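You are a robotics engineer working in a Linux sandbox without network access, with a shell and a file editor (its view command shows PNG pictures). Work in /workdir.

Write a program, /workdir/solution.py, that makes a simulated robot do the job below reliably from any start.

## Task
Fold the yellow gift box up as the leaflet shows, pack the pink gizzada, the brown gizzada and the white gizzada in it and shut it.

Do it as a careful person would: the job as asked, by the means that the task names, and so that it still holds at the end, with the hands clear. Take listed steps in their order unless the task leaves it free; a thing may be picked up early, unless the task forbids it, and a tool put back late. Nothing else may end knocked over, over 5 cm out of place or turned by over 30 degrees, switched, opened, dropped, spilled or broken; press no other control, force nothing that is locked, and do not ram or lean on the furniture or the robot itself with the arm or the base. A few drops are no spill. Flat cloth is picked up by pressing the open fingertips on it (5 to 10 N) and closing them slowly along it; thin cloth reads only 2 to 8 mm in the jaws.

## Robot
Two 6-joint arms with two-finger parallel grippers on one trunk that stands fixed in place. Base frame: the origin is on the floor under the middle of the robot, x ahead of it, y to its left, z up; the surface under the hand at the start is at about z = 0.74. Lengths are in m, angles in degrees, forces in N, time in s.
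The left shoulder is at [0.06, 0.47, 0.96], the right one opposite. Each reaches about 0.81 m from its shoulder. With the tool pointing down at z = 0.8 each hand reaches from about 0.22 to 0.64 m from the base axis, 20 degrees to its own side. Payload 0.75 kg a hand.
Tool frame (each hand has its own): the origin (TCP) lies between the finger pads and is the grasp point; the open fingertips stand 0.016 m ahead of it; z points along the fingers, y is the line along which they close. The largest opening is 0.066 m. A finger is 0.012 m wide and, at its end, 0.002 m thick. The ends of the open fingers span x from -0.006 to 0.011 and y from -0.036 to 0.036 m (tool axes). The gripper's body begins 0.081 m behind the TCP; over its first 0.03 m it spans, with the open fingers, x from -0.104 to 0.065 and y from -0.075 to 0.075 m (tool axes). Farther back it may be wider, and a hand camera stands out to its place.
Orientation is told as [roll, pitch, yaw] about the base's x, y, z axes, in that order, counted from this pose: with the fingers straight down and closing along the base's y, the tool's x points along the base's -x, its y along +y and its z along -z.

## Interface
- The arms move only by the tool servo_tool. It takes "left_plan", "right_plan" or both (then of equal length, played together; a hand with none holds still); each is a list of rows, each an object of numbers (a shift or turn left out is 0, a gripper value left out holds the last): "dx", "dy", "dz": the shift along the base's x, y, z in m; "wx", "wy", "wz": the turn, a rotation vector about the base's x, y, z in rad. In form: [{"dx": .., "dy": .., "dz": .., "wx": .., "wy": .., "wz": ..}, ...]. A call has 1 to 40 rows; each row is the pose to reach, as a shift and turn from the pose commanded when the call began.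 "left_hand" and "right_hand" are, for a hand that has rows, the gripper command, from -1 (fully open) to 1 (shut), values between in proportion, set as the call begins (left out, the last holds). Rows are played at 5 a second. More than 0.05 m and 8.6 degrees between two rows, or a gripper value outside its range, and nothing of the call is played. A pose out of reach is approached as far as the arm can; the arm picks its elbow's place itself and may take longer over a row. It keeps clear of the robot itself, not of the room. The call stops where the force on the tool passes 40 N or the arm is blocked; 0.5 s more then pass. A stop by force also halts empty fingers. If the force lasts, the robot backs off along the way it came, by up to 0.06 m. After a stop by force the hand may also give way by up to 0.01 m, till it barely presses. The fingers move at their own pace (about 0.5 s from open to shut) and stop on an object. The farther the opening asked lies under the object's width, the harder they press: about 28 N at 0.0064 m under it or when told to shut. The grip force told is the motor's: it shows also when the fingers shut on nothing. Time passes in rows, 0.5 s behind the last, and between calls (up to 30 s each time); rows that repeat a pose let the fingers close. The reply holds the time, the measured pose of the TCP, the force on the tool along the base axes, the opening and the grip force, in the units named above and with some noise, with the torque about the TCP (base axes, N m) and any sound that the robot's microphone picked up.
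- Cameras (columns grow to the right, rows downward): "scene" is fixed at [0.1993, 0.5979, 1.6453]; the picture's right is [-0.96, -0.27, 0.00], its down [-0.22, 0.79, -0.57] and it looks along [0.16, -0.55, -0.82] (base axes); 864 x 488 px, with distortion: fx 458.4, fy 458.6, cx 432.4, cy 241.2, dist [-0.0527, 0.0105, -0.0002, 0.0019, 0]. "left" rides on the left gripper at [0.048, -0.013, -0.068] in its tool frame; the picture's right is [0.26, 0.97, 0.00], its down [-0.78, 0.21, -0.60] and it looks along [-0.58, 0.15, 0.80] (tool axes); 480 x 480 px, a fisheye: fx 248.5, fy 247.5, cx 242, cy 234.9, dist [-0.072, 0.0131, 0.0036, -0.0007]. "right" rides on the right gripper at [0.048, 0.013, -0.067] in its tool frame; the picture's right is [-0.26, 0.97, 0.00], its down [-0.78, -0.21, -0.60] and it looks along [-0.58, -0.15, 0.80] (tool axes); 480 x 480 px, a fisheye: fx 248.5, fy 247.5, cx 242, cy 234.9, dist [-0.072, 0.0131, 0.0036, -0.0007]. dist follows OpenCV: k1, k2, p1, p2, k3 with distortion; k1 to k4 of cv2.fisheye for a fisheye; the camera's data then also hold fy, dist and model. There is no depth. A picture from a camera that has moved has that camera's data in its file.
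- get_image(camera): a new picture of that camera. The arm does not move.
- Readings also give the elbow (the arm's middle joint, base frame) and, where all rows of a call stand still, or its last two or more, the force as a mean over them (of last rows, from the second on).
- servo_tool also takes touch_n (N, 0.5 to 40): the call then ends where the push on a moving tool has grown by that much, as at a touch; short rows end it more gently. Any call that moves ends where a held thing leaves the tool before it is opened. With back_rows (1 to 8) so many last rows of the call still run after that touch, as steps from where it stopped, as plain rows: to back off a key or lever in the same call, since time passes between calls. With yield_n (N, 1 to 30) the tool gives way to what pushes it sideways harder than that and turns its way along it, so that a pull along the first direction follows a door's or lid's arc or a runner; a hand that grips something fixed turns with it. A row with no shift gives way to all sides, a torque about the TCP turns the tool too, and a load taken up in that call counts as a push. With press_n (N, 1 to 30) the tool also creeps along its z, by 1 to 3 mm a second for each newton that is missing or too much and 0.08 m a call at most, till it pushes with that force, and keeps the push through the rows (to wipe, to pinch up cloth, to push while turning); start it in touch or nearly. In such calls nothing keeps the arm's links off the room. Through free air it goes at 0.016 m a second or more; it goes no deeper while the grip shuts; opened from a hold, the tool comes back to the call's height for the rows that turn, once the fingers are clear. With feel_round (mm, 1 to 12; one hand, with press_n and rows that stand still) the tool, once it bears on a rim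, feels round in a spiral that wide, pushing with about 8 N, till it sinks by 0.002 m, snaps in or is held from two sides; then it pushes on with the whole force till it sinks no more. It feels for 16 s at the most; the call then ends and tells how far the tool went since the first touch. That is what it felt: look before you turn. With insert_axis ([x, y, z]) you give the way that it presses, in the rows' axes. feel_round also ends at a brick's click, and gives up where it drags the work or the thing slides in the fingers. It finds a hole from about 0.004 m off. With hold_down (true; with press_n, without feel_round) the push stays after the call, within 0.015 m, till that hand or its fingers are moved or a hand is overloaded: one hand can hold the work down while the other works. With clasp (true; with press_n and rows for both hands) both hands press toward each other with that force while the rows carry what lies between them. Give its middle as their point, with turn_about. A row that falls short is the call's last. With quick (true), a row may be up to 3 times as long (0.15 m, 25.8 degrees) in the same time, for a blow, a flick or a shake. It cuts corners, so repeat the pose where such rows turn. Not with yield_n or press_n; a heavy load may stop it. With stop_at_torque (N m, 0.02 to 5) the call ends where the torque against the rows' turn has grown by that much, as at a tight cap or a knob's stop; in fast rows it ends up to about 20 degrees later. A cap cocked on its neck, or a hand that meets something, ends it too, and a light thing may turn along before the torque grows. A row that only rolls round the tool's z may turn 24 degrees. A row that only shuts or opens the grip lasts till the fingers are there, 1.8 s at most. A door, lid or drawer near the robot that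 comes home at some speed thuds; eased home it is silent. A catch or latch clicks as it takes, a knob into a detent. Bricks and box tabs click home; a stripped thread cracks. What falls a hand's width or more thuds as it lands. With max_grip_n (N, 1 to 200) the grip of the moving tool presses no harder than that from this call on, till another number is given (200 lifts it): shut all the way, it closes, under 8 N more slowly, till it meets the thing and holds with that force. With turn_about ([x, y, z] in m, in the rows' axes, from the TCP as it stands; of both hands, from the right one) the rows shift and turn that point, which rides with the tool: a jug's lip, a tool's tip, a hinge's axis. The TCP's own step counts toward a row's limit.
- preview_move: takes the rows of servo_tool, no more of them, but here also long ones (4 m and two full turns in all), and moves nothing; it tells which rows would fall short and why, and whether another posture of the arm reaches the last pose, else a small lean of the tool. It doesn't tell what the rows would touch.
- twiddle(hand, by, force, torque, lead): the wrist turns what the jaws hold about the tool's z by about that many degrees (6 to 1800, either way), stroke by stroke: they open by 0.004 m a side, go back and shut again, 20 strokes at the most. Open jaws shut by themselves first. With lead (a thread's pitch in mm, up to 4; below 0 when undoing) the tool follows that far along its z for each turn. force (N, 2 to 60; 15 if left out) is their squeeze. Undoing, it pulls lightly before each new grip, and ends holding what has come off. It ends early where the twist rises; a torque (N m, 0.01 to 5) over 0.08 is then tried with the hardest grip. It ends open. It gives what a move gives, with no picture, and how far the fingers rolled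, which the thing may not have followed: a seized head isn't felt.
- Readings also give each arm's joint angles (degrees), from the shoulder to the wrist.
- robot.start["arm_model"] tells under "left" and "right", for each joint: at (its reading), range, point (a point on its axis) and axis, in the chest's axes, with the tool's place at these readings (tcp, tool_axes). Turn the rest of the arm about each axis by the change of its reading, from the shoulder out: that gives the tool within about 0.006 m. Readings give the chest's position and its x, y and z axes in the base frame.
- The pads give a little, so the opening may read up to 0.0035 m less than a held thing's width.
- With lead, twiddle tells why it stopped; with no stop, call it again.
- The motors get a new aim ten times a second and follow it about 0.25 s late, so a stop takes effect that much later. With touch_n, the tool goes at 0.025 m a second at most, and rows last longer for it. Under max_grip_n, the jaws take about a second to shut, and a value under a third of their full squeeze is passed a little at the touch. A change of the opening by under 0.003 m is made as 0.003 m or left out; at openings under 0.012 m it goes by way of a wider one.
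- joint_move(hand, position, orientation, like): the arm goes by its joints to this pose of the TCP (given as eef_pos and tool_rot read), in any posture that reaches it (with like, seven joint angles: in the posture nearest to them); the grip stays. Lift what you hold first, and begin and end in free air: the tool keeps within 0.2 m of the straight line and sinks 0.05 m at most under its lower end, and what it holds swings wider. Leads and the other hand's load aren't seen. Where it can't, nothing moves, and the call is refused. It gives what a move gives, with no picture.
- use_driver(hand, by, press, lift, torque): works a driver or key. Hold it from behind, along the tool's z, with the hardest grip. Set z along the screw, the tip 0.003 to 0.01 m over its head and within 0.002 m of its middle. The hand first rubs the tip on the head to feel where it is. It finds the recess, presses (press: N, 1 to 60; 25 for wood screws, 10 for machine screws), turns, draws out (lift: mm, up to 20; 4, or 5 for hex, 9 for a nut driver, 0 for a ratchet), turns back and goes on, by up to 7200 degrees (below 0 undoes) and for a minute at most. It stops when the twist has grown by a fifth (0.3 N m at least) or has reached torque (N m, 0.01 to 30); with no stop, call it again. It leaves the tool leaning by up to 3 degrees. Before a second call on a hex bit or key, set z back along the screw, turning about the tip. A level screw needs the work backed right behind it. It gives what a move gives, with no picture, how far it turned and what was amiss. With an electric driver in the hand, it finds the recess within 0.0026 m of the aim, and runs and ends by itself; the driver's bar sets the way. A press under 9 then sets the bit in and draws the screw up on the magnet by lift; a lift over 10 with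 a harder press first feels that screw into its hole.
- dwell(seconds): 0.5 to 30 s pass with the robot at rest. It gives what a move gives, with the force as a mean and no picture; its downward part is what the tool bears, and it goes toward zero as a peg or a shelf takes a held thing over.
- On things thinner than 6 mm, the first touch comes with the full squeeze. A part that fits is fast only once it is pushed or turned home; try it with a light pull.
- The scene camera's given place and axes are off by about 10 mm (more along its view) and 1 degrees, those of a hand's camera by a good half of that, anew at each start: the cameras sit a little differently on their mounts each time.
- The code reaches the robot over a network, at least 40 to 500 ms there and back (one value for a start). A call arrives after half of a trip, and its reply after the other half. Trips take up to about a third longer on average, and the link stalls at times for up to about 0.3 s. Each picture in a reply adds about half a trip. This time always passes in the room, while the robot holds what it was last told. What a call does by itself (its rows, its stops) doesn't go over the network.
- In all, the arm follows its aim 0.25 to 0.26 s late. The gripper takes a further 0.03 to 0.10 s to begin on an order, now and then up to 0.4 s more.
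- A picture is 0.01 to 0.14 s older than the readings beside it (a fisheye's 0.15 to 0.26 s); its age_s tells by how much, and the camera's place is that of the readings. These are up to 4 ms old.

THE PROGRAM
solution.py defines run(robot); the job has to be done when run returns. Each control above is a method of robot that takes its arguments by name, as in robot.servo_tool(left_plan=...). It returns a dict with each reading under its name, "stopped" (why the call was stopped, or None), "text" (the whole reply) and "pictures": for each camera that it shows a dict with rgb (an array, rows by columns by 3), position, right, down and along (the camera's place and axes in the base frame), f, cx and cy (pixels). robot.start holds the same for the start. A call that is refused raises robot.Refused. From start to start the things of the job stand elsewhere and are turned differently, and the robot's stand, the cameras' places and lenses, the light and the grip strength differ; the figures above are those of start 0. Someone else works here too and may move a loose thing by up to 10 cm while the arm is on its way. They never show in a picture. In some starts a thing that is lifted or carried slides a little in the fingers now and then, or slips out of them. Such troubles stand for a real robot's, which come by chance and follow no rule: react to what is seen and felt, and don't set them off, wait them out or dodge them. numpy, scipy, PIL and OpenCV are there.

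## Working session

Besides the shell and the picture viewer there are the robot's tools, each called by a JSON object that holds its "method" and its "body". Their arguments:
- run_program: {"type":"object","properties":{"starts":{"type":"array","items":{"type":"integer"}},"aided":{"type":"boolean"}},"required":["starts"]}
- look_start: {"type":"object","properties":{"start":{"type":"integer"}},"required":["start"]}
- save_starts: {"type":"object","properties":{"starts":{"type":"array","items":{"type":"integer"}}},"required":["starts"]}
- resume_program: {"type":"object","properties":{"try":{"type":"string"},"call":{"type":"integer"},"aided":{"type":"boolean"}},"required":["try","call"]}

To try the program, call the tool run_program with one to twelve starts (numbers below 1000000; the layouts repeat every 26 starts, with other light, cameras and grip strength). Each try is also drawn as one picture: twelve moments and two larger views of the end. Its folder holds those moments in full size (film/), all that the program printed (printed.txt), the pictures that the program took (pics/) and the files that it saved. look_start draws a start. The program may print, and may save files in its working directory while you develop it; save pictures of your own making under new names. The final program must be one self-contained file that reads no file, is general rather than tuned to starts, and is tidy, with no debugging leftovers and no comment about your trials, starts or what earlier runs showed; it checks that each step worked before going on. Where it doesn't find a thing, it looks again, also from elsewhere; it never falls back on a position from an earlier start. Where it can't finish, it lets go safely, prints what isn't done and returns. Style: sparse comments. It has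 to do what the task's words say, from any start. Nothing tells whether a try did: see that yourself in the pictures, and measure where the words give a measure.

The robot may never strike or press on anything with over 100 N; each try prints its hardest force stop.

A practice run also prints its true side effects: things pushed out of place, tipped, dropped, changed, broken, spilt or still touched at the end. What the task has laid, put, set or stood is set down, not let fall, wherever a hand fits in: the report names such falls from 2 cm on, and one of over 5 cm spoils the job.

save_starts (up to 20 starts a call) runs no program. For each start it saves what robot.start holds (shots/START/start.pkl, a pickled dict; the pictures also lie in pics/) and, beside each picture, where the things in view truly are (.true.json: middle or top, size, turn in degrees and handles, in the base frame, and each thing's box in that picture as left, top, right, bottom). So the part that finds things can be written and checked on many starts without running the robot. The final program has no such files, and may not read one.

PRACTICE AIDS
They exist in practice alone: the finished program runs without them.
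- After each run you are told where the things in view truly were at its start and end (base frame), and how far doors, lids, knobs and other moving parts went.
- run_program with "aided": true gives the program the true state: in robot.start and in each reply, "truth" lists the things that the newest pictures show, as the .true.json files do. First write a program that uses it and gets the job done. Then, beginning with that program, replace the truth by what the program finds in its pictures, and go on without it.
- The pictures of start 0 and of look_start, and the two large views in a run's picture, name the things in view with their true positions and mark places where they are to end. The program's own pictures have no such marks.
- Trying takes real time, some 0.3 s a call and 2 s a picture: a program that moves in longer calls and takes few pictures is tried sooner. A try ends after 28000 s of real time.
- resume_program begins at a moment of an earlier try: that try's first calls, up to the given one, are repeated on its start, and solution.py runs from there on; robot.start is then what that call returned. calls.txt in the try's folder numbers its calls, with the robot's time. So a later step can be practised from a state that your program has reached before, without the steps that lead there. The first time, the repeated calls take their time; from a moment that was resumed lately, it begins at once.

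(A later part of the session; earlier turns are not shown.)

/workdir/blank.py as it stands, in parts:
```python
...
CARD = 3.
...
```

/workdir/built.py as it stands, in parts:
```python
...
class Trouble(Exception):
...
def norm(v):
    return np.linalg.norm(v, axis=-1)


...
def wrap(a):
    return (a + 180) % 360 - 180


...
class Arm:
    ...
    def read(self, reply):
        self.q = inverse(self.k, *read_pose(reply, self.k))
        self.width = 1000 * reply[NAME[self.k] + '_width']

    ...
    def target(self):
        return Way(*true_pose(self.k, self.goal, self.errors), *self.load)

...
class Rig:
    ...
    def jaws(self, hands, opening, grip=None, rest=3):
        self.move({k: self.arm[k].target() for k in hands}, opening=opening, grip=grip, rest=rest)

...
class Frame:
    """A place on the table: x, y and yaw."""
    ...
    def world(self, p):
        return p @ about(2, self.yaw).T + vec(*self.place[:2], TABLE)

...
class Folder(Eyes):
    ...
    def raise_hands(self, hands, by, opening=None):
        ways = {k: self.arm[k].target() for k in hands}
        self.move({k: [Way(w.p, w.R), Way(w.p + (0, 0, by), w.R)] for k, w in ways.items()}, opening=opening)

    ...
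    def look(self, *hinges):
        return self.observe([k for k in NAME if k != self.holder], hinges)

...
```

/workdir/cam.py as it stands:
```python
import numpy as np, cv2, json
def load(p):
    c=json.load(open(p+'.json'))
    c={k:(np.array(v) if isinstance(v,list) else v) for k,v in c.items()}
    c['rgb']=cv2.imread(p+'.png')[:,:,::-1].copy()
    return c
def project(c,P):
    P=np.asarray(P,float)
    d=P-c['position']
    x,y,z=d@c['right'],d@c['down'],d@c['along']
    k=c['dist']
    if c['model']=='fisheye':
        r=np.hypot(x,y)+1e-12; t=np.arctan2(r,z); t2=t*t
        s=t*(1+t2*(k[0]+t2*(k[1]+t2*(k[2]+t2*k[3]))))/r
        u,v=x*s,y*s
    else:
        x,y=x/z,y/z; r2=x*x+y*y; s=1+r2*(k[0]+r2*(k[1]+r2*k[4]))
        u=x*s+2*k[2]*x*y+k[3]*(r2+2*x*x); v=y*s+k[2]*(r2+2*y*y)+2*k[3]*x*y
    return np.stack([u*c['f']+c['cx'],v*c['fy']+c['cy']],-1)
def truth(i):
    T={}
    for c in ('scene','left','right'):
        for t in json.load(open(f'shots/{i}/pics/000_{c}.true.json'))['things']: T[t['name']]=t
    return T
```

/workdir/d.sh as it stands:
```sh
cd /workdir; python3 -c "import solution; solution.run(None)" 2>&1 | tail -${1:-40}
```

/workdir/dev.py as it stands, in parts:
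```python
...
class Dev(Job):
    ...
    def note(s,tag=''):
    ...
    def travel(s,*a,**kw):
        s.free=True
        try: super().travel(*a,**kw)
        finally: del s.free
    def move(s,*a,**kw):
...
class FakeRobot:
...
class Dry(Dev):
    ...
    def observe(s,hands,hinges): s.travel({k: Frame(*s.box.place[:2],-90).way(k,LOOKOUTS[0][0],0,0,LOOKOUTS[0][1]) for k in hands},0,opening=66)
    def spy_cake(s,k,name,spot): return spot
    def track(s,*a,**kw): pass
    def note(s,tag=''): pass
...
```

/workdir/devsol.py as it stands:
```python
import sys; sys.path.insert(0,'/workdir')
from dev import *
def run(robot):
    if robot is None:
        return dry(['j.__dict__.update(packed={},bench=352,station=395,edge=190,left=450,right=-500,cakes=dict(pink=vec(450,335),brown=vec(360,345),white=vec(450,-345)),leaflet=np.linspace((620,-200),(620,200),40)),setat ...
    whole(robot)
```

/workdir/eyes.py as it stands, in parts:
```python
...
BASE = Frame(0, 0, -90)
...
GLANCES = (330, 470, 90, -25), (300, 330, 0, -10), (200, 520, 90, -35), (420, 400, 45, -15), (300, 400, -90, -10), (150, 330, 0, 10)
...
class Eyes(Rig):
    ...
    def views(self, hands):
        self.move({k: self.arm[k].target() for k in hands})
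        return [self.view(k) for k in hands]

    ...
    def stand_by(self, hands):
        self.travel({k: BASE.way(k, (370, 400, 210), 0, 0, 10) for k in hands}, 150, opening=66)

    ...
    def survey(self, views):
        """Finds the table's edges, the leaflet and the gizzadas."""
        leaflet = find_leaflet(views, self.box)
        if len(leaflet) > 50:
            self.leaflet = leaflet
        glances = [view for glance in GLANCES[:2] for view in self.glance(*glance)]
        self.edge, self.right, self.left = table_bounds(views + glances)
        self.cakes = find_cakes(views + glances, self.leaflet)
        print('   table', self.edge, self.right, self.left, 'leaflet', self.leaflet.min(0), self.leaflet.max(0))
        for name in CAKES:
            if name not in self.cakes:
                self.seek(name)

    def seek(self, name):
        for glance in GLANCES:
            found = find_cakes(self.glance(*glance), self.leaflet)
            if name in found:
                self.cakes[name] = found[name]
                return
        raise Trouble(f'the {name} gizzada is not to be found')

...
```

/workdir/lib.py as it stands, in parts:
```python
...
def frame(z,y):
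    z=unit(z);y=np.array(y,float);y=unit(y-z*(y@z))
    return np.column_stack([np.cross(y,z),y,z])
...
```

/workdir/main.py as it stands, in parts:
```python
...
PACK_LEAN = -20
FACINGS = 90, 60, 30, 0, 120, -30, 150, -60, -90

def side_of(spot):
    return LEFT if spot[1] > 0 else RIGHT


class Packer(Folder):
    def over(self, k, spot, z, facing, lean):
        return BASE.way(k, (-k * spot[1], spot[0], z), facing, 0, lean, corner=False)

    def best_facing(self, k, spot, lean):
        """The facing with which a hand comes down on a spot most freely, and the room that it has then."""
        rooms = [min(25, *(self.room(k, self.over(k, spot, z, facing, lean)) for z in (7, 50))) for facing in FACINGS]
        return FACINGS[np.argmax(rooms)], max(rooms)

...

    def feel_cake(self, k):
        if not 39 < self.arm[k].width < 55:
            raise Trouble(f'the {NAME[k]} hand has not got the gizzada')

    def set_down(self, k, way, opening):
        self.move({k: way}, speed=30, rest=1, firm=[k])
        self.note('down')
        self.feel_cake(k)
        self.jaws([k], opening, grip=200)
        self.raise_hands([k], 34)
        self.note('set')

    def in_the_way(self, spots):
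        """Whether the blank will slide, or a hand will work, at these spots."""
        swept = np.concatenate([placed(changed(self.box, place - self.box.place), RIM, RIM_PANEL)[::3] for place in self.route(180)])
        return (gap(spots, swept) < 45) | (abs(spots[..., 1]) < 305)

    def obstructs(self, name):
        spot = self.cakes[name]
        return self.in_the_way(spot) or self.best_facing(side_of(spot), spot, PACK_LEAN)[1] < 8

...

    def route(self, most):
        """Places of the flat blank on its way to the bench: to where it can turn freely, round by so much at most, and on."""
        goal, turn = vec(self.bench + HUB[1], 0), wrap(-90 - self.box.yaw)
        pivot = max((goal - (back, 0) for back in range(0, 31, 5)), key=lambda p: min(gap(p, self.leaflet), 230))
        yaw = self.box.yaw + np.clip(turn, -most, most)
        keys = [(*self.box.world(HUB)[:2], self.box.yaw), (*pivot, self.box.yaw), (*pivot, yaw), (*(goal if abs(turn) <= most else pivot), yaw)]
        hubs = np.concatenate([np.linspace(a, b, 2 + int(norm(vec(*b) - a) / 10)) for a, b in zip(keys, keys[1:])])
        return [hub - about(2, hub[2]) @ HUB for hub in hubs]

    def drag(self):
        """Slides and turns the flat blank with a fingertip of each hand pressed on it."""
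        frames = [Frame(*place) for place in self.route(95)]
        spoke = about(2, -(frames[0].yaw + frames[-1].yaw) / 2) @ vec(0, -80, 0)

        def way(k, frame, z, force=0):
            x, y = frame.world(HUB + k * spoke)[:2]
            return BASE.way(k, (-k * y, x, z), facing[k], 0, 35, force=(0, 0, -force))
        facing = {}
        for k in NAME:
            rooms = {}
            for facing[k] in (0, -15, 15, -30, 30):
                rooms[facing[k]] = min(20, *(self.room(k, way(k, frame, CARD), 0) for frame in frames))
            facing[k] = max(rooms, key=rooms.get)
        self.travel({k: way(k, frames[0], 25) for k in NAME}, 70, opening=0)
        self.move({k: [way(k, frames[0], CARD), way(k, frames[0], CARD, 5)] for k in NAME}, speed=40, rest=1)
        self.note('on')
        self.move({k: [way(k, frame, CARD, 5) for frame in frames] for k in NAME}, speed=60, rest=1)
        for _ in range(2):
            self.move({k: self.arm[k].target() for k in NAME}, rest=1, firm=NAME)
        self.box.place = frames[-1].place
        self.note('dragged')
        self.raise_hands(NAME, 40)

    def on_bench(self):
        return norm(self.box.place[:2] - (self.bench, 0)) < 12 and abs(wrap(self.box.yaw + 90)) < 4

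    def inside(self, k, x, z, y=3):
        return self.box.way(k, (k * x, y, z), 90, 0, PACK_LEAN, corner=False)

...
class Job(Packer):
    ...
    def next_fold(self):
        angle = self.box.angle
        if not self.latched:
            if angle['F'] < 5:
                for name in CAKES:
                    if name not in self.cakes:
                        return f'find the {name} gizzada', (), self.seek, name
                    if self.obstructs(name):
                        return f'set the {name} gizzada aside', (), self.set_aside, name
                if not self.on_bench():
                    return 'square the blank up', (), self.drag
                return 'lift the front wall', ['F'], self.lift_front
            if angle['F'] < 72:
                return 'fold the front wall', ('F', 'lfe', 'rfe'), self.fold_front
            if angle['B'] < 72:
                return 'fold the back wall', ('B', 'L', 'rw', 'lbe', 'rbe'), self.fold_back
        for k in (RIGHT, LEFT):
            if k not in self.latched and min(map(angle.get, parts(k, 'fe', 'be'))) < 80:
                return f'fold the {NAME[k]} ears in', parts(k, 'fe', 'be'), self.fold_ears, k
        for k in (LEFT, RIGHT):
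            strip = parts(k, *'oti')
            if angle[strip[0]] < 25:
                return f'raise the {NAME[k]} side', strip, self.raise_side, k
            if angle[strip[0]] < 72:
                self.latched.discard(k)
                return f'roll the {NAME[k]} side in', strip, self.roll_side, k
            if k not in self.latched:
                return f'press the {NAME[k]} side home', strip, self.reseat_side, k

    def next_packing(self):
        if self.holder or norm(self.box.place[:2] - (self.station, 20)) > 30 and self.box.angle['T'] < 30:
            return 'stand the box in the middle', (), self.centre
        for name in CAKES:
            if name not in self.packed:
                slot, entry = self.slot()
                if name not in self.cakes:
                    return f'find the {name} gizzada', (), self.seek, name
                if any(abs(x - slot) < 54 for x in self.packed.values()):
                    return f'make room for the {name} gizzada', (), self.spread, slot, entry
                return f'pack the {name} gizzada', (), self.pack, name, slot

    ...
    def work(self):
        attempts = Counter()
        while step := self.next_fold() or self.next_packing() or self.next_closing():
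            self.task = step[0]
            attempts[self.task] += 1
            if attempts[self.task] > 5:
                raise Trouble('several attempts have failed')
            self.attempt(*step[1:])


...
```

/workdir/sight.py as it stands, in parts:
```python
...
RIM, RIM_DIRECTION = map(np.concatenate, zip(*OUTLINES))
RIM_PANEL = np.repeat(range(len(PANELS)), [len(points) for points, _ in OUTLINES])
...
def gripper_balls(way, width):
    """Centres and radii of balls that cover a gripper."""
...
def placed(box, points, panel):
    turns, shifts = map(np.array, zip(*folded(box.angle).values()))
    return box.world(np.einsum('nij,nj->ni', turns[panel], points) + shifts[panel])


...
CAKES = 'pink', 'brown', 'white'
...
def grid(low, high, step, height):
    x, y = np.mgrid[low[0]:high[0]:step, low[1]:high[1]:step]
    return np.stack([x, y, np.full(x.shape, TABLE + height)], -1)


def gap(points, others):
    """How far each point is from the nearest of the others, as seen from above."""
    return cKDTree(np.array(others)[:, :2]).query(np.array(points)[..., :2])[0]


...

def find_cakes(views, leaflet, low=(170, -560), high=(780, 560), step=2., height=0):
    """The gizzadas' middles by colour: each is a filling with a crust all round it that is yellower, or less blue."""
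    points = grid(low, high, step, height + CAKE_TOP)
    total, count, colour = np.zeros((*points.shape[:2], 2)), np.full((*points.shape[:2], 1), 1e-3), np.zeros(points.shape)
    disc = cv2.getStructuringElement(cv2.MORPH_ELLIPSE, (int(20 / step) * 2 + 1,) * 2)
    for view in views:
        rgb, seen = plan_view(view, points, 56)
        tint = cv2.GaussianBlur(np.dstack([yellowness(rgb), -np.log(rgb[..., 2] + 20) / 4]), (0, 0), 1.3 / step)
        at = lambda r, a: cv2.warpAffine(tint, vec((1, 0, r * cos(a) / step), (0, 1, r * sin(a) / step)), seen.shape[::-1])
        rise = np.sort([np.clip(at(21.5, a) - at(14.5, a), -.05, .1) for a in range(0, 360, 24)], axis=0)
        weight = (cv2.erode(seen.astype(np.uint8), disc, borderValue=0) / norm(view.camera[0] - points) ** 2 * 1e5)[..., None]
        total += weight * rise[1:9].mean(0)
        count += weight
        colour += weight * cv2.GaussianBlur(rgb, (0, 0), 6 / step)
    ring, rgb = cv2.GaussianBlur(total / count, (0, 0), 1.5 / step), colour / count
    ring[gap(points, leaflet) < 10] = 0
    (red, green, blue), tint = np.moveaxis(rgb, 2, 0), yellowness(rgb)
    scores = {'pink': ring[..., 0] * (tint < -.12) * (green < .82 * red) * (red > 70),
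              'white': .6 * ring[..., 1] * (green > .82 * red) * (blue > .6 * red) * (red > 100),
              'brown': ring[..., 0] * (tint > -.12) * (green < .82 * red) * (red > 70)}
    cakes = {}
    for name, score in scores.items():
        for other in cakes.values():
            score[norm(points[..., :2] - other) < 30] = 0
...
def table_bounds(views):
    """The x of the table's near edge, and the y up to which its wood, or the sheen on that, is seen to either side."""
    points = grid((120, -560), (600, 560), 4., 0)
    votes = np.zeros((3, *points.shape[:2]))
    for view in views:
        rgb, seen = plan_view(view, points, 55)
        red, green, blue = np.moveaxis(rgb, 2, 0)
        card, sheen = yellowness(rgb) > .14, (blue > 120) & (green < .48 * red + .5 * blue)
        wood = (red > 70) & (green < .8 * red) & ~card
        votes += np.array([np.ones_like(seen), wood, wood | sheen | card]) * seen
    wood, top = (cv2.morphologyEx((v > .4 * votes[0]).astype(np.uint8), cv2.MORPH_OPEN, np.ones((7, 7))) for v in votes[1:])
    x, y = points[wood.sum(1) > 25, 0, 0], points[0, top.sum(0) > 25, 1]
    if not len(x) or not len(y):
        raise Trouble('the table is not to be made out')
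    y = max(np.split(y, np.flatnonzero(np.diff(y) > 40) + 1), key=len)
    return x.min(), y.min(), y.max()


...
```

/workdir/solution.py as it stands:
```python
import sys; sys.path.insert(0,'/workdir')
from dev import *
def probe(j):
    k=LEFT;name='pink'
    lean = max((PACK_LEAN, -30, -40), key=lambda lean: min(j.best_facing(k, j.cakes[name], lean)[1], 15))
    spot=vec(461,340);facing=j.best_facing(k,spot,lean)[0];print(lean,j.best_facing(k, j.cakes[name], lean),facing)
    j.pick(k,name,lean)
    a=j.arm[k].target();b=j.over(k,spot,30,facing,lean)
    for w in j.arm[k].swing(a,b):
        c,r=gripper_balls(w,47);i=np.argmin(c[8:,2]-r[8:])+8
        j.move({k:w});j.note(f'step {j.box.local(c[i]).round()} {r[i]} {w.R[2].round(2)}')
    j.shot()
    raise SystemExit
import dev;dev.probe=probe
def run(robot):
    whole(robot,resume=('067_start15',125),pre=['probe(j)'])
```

```bash
cd /workdir && python3 - <<'EOF'
def sub(f,a,b):
    s=open(f).read();assert a in s,(f,a);open(f,'w').write(s.replace(a,b,1))
s=open('main.py').read()
i=s.index('    def drag(self)');j=s.index('    def on_bench')
s=s[:i]+'''    def drag(self):
        """Slides and turns the flat blank with a fingertip of each hand pressed on it, far apart."""
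        frames = [Frame(*place) for place in self.route(95)]
        track = lambda point: np.array([frame.world(vec(*point, 0)) for frame in frames])

        def ways(k, point, facing, z=CARD, force=0):
            return [BASE.way(k, (-k * y, x, z), facing, 0, 35, force=(0, 0, -force)) for x, y, _ in track(point)]

        def plan(k, point):
            most = min(15, track(point)[:, 0].min() - self.edge - 20)
            rooms = {facing: min(most, *(self.room(k, way, 0) for way in ways(k, point, facing)[::2])) for facing in (0, -15, 15, -30, 30)}
            return max(rooms.values()), (point, max(rooms, key=rooms.get))
        options = []
        for pair in [(vec(*pair) * (side, 1))[::order] for pair in PRESS_POINTS for side in (-1, 1) for order in (-1, 1)]:
            apart = (track(pair[0]) - track(pair[1]))[:, 1].min()
            if apart > 100:
                rooms, hands = zip(*map(plan, (LEFT, RIGHT), pair))
                options.append((min(rooms) + apart / 100, dict(zip((LEFT, RIGHT), hands))))
        hands = max(options, key=lambda option: option[0])[1]
        self.travel({k: ways(k, *hands[k], 25)[0] for k in NAME}, 70, opening=0)
        self.move({k: [ways(k, *hands[k], force=force)[0] for force in (0, 5)] for k in NAME}, speed=40, rest=1)
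        self.note('on')
        self.move({k: ways(k, *hands[k], force=5) for k in NAME}, speed=70, rest=1)
        self.move({k: self.arm[k].target() for k in NAME}, rest=1, firm=NAME)
        self.box.place = frames[-1].place
        self.note('dragged')
        self.raise_hands(NAME, 40)

'''+s[j:]
i=s.index('    def best_facing');j=s.index('    def feel_cake')
s=s[:i]+'''    def obstacles(self, name):
        """Points on the box and on the other gizzadas."""
        crust = [(26 * cos(a), 26 * sin(a), 18) for a in range(0, 360, 30)]
        cakes = [vec(*spot, TABLE) + crust for other, spot in self.cakes.items() if other != name]
        return cKDTree(np.concatenate([placed(self.box, RIM, RIM_PANEL), *cakes]))

    def best_facing(self, name, spot, lean):
        """The facing with which a hand comes down on a gizzada's spot most freely, and the room that it has then."""
        k, obstacles = side_of(spot), self.obstacles(name)

        def room(way):
            centres, radii = gripper_balls(way, 66)
            return min(25, self.room(k, way), (obstacles.query(centres)[0] - radii).min() + 5)
        rooms = [min(room(self.over(k, spot, z, facing, lean)) for z in (7, 50)) for facing in FACINGS]
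        return FACINGS[np.argmax(rooms)], max(rooms)

    def spy_cake(self, k, name, spot, reach):
        return find_cakes(self.views([k]), self.clutter(), spot - reach, spot + reach, reach / 60).get(name)

    def pick(self, k, name, lean):
        """Takes a gizzada gently by its crust, after a close look at it."""
        spot = self.cakes.pop(name)
        facing = self.best_facing(name, spot, lean)[0]
        self.travel({k: self.over(k, spot, 42, facing, lean)}, 70, opening=66)
        seen = self.spy_cake(k, name, spot, 60)
        if seen is None or norm(seen - spot) > 15:
            self.move({k: self.over(k, spot, 150, facing, lean)})
            seen = self.spy_cake(k, name, spot, 135) if seen is None else seen
            if seen is not None:
                self.cakes[name] = seen
            raise Moved(f'the {name} gizzada is no longer where it was')
        self.move({k: [self.over(k, seen, z, facing, lean) for z in (28, 7)]}, speed=50, rest=1)
        self.note('round')
        self.jaws([k], 36, grip=3.5, rest=7)
        self.note('gripped')
        self.move({k: self.over(k, seen, 30, facing, lean)}, speed=50)
        self.note('lifted')
        self.feel_cake(k)

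'''+s[j:]
i=s.index('    def obstructs');j=s.index('    def route')
s=s[:i]+'''    def awkward(self, name):
        return self.best_facing(name, self.cakes[name], PACK_LEAN)[1] < 6

    def set_aside(self, name):
        k = side_of(self.cakes[name])
        lean = max((PACK_LEAN, -30, -40), key=lambda lean: min(self.best_facing(name, self.cakes[name], lean)[1], 15))
        spots = grid((self.edge + 55, self.right + 45), (620, self.left - 45), 10, 0).reshape(-1, 3)[:, :2]
        others = [(0, 0)] + [spot for other, spot in self.cakes.items() if other != name]
        spots = spots[(k * spots[:, 1] < -320) & ~self.in_the_way(spots) & (gap(spots, others) > 90) & (gap(spots, self.leaflet) > 90)]
        cost = norm((spots - (450, -345 * k)) * (1, 2)) + 3 * np.maximum(165 - gap(spots, others), 0)
        for spot in spots[np.argsort(cost)]:
            facing, room = self.best_facing(name, spot, lean)
            if min(room, self.best_facing(name, spot, PACK_LEAN)[1]) > 15:
                break
        else:
            raise Trouble(f'there is no room to set the {name} gizzada aside')
        self.pick(k, name, lean)
        self.travel({k: self.over(k, spot, 30, facing, lean)}, 30)
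        self.set_down(k, self.over(k, spot, 6, facing, lean), 66)
        self.cakes[name] = spot

'''+s[j:]
s=s.replace("if self.obstructs(name):","if self.in_the_way(self.cakes[name]) or self.awkward(name):")
s=s.replace("""                if any(abs(x - slot) < 54""","""                if self.awkward(name):
                    return f'set the {name} gizzada aside', (), self.set_aside, name
                if any(abs(x - slot) < 54""")
s=s.replace("FACINGS = ","PRESS_POINTS = (((135, 0), (-135, 0)), ((125, -72), (-125, 72)), ((125, -72), (-112, 150)), ((60, -78), (-60, 220)),\n                ((0, -75), (0, 220)))\nFACINGS = ")
s=s.replace("raise Moved(","raise Trouble(")
open('main.py','w').write(s)
sub('eyes.py',"""    def seek(self, name):
        for glance in GLANCES:
            found = find_cakes(self.glance(*glance), self.leaflet)
""","""    def clutter(self):
        return np.r_[self.leaflet, placed(self.box, RIM, RIM_PANEL)[:, :2]]

    def seek(self, name):
        for glance in GLANCES:
            found = find_cakes(self.glance(*glance), self.clutter(), (self.edge + 18, self.right), (780, self.left))
""")
sub('eyes.py',"self.cakes = find_cakes(views + glances, self.leaflet)","self.cakes = find_cakes(views + glances, self.clutter(), (self.edge + 18, self.right), (780, self.left))")
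sub('sight.py',"def find_cakes(views, leaflet, low=(170, -560), high=(780, 560), step=2., height=0):","def find_cakes(views, clutter, low, high, step=2., height=0):")
sub('sight.py',"ring[gap(points, leaflet) < 10] = 0","ring[gap(points, clutter) < 15] = 0")
sub('dev.py',"def spy_cake(s,k,name,spot): return spot","def spy_cake(s,k,name,spot,r): return spot")
EOF
cat > t8.py <<'EOF'
import sys,time
from dev import *
import cam,geo
for i in map(int,sys.argv[1:]) if sys.argv[1:] else range(26):
    T=cam.truth(i);b=T['yellow gift box']
    r=FakeRobot();r.start=pickle.load(open(f'/workdir/shots/{i}/start.pkl','rb'));j=Dry(r);j.verbose=len(sys.argv)>1
    j.box.place=vec(*np.array(b['centre'][:2])*1000,b['yaw'])
    j.cakes={n:vec(*T[n+' gizzada']['centre'][:2])*1000 for n in CAKES}
    edge=EDGE=dict(zip((5,12,15,21),(276,276,276,290))).get(i,180)
    far=placed(j.box,RIM,RIM_PANEL)[:,0].max()
    j.edge,j.left,j.right=edge,420,-560;j.leaflet=np.linspace((max(edge+450,far+15),-200),(max(edge+450,far+15),200),40)
    j.packed={};j.bench=max(352,edge+120);j.station=max(395,j.bench)
    j.stand_by(NAME);j.look();o=[];t=time.time()
    while (step:=j.next_fold())[0]!='lift the front wall' and len(o)<8:
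        try: step[2](*step[3:]);j.look();o.append(step[0].split()[2][0]+(str(j.cakes[step[3]].round()) if step[3:] else str(j.box.place.round())))
        except Trouble as e: o.append('!!'+step[0]+str(e));break
    print(i,*o,round(time.time()-t,1))
EOF
python3 t8.py
```

```text
0 b[455. 345.] w[ 445. -345.] b[352.  -0. -90.] 0.4
1 p[455. 345.] b[285. 345.] b[352.  -0. -90.] 0.4
2 p[495. 355.] b[325. 345.] b[352.  -1. -88.] 0.4
3 p[445. 345.] b[615. 345.] b[352.  -0. -90.] 0.5
4 p[425. 355.] b[595. 345.] b[352.  -0. -90.] 0.3
5 p[391. 365.] b[551. 325.] w[ 451. -345.] b[396.  -0. -90.] 0.5
6 p[525. 345.] b[352.  -0. -90.] 0.4
    q left [  44.   31.  121.   74.   32. -127.]
    q left [  43.   30.  122.   74.   32. -129.]
    q left [  42.   29.  124.   75.   32. -131.]
    q left [  41.   29.  125.   75.   32. -132.]
    q left [  40.   28.  127.   76.   33. -134.]
    q left [  38.   28.  128.   76.   33. -136.]
    q left [  38.   28.  128.   76.   33. -136.]
    q left [  33.   29.  125.   70.   36. -134.]
    q left [  29.   31.  120.   64.   38. -131.]
    q left [  26.   33.  114.   58.   42. -127.]
    q left [  24.   36.  107.   54.   45. -123.]
    q left [  23.   40.   99.   50.   48. -119.]
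    q left [  22.   44.   90.   47.   52. -114.]
    q left [  23.   49.   80.   44.   55. -109.]
    q left [  24.   54.   68.   41.   59. -104.]
    q left [ 25.  61.  55.  39.  64. -98.]
    q left [ 26.  69.  37.  37.  70. -90.]
    q left [ 26.  69.  37.  37.  70. -90.]
    q left [ 26.  69.  37.  37.  70. -90.]
    q right [  25.   47.   85.   41.   60. -120.]
    q right [  26.   47.   83.   41.   60. -119.]
    q right [  27.   48.   82.   42.   60. -118.]
    q right [  28.   48.   81.   42.   60. -116.]
    q right [  29.   49.   79.   42.   60. -115.]
    q right [  30.   50.   78.   42.   60. -114.]
    q right [  30.   50.   78.   42.   60. -114.]
    q right [  30.   47.   85.   43.   57. -117.]
    q right [  31.   44.   91.   45.   54. -119.]
    q right [  33.   41.   96.   47.   52. -120.]
    q right [  35.   39.  100.   49.   49. -122.]
    q right [  37.   38.  104.   51.   47. -122.]
    q right [  40.   37.  106.   53.   45. -122.]
    q right [  43.   37.  107.   55.   43. -121.]
    q right [  46.   37.  107.   56.   42. -120.]
    q right [  48.   37.  105.   57.   40. -117.]
    q right [  51.   38.  103.   57.   40. -114.]
    q right [  51.   38.  103.   57.   40. -114.]
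    q right [  51.   38.  103.   57.   40. -114.]
7 p[315. 365.] w[ 445. -345.] !!square the blank upthe left hand cannot reach there 0.4
8 p[515. 365.] b[355. 325.] b[352.  -0. -90.] 0.5
9 p[405. 355.] b[575. 345.] w[ 445. -345.] b[352.  -0. -90.] 0.4
10 p[355. 365.] b[515. 335.] b[352.  -0. -90.] 0.4
11 p[465. 355.] b[295. 345.] b[372.  31. 206.] b[352.   0. 270.] 0.7
12 b[501. 355.] w[ 451. -345.] b[426.  35. 188.] b[396.   0. 270.] 0.6
13 b[575. 345.] b[352.  -0. -90.] 0.3
14 p[515. 355.] b[352.  -0. -90.] 0.3
15 p[341. 365.] b[511. 345.] w[ 451. -345.] b[396.  -0. -90.] 0.5
16 p[345. 355.] w[ 445. -345.] b[360.  22. 231.] b[352.   0. 270.] 0.6
17 p[445. 355.] b[615. 345.] w[ 445. -345.] b[355.  14. 247.] b[352.   0. 270.] 0.7
18 p[545. 365.] b[385. 335.] b[359.  21. 233.] b[352.   0. 270.] 0.6
19 w[ 445. -345.] b[352.  -0. -90.] 0.4
20 p[445. 345.] b[615. 345.] w[ 445. -345.] b[379. -34. -13.] b[352.  -0. -90.] 0.6
21 p[445. 345.] b[615. 345.] w[ 445. -345.] b[410.  -0. -90.] 0.6
22 b[455. 345.] w[ 445. -345.] b[352.  -0. -90.] 0.4
    q left [  23.   71.   33.   35.   82. -104.]
    q left [  23.   71.   33.   35.   82. -104.]
    q right [  35.   34.  113.   70.   30. -117.]
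    q right [  35.   34.  113.   70.   30. -117.]
23 p[445. 345.] b[615. 345.] w[ 445. -345.] !!square the blank upthe left hand cannot reach there 0.5
24 p[455. 345.] b[285. 345.] b[352.  -0. -90.] 0.4
25 p[365. 365.] b[525. 335.] b[352.  -0. -90.] 0.4
```

```bash
cd /workdir && python3 - <<'EOF'
def sub(f,a,b):
    s=open(f).read();assert a in s,(f,a);open(f,'w').write(s.replace(a,b,1))
s=open('main.py').read()
i=s.index('    def drag(self)');j=s.index('    def on_bench')
s=s[:i]+'''    def drag_ways(self, k, track, facing, z=CARD, force=0):
        return [BASE.way(k, (-k * y, x, z), facing, 0, 35, force=(0, 0, -force)) for x, y, _ in track]

    def drag_plans(self, most):
        """For each pair of points to press on: its merit, the blank's last place, and each hand's track and facing."""
        places = self.route(most)
        for pair in [(vec(*pair) * (side, 1, 0))[::order] for pair in PRESS_POINTS for side in (-1, 1) for order in (-1, 1)]:
            tracks = {k: np.array([Frame(*place).world(point) for place in places]) for k, point in zip((LEFT, RIGHT), pair)}
            apart, room, hands = (tracks[LEFT] - tracks[RIGHT])[:, 1].min(), 15, {}
            if apart > 100:
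                for k, track in tracks.items():
                    rooms = {facing: min(15, *(self.room(k, way, 0) for way in self.drag_ways(k, track[::-2], facing)))
                             for facing in (0, -15, 15, -30, 30, -45, -60)}
                    room = min(room, max(rooms.values()), track[:, 0].min() - self.edge - 20)
                    hands[k] = track, max(rooms, key=rooms.get)
                yield room + apart / 100 + min(most, abs(wrap(self.box.yaw + 90))) / 15, places[-1], hands

    def drag(self):
        """Slides and turns the flat blank with a fingertip of each hand pressed on it, far apart."""
        _, place, hands = max((plan for most in (95, 60, 30) for plan in self.drag_plans(most)), key=lambda plan: plan[0])
        self.travel({k: self.drag_ways(k, *hands[k], 25)[0] for k in NAME}, 70, opening=0)
        self.move({k: [self.drag_ways(k, *hands[k], force=force)[0] for force in (0, 5)] for k in NAME}, speed=40, rest=1)
        self.note('on')
        self.move({k: self.drag_ways(k, *hands[k], force=5) for k in NAME}, speed=70, rest=1)
        self.move({k: self.arm[k].target() for k in NAME}, rest=1, firm=NAME)
        self.box.place = place
        self.note('dragged')
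        self.raise_hands(NAME, 40)

'''+s[j:]
s=s.replace("""PRESS_POINTS = (((135, 0), (-135, 0)), ((125, -72), (-125, 72)), ((125, -72), (-112, 150)), ((60, -78), (-60, 220)),
                ((0, -75), (0, 220)))""","""PRESS_POINTS = (135, 0, -135, 0), (125, -72, -125, 72), (125, -72, -112, 150), (60, -78, -60, 220), (0, -75, 0, 220)""")
s=s.replace("[(vec(*pair) * (side, 1, 0))[::order] for pair in PRESS_POINTS for side in (-1, 1) for order in (-1, 1)]","[vec((s * a, b, 0), (s * c, d, 0))[::order] for a, b, c, d in PRESS_POINTS for s in (-1, 1) for order in (-1, 1)]")
s=s.replace("attempts[self.task] > 5","attempts[self.task] > 6")
s=s.replace("""                    return 'square the blank up', (), self.drag""","""                    return 'square the blank up', (), self.drag""")
open('main.py','w').write(s)
EOF
python3 t8.py | cut -c1-150; python3 t8.py 7 23 11 17 | grep "~"
```

```text
0 b[455. 345.] w[ 445. -345.] b[352.  -0. -90.] 0.7
1 p[455. 345.] b[285. 345.] b[352.  -0. -90.] 0.7
2 p[495. 355.] b[325. 345.] b[352.  -1. -88.] 0.6
3 p[445. 345.] b[615. 345.] b[352.  -0. -90.] 0.8
4 p[425. 355.] b[595. 345.] b[352.  -0. -90.] 0.5
5 p[391. 365.] b[551. 325.] w[ 451. -345.] b[396.  -0. -90.] 0.7
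6 p[525. 345.] b[352.  -0. -90.] 0.6
7 p[315. 365.] w[ 445. -345.] b[382. -35.  -8.] b[352.  -0. -90.] 0.9
8 p[515. 365.] b[355. 325.] b[352.  -0. -90.] 0.9
9 p[405. 355.] b[575. 345.] w[ 445. -345.] b[352.  -0. -90.] 0.6
10 p[355. 365.] b[515. 335.] b[352.  -0. -90.] 0.5
11 p[465. 355.] b[295. 345.] b[392.  35. 171.] b[360.  22. 231.] b[352.   0. 270.] 1.5
12 b[501. 355.] w[ 451. -345.] b[447.  31. 153.] b[412.  29. 213.] b[396.   0. 270.] 1.3
13 b[575. 345.] b[352.  -0. -90.] 0.4
14 p[515. 355.] b[352.  -0. -90.] 0.5
15 p[341. 365.] b[511. 345.] w[ 451. -345.] b[396.  -0. -90.] 0.8
16 p[345. 355.] w[ 445. -345.] b[377.  34. 196.] b[352.   0. 270.] 0.9
17 p[445. 355.] b[615. 345.] w[ 445. -345.] b[368.  30. 212.] b[352.   0. 270.] 1.0
18 p[545. 365.] b[385. 335.] b[376.  33. 198.] b[352.   0. 270.] 0.8
19 w[ 445. -345.] b[352.  -0. -90.] 0.7
20 p[445. 345.] b[615. 345.] w[ 445. -345.] b[400. -32.  22.] b[365. -28. -38.] b[352.  -0. -90.] 1.3
21 p[445. 345.] b[615. 345.] w[ 445. -345.] b[410.  -0. -90.] 0.9
22 b[455. 345.] w[ 445. -345.] b[352.  -0. -90.] 0.6
23 p[445. 345.] b[615. 345.] w[ 445. -345.] b[399.  33. 160.] b[365.  27. 220.] b[352.   0. 270.] 1.3
24 p[455. 345.] b[285. 345.] b[352.  -0. -90.] 0.7
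25 p[365. 365.] b[525. 335.] b[352.  -0. -90.] 0.6
```

```bash
cd /workdir && cp devsol.py solution.py && ./d.sh 6 | cut -c1-150
```

```text
   ~ 271 L.body/stand=7
   ~ 272 R.f+/L=-0 R.f-/L=-0
   ~ 292 R.cam/L=8
   ~ 293 R.f-/L=-11 R.f-/T=-8 R.f+/T=-3 R.f-/F=-2 R.f+/F=-2 R.f-/rw=2
   ~ 302 R.f-/L=-11 R.f-/T=-8 R.f+/T=-3 R.f-/F=-2 R.f+/F=-2 R.f-/rw=2
== dry setattr(j,"attempt",lambda *a:(print(j.task),Job.attempt(j,*a))),j.work(),j.spread(0,5),j.reseat_side(LEFT) 302
```

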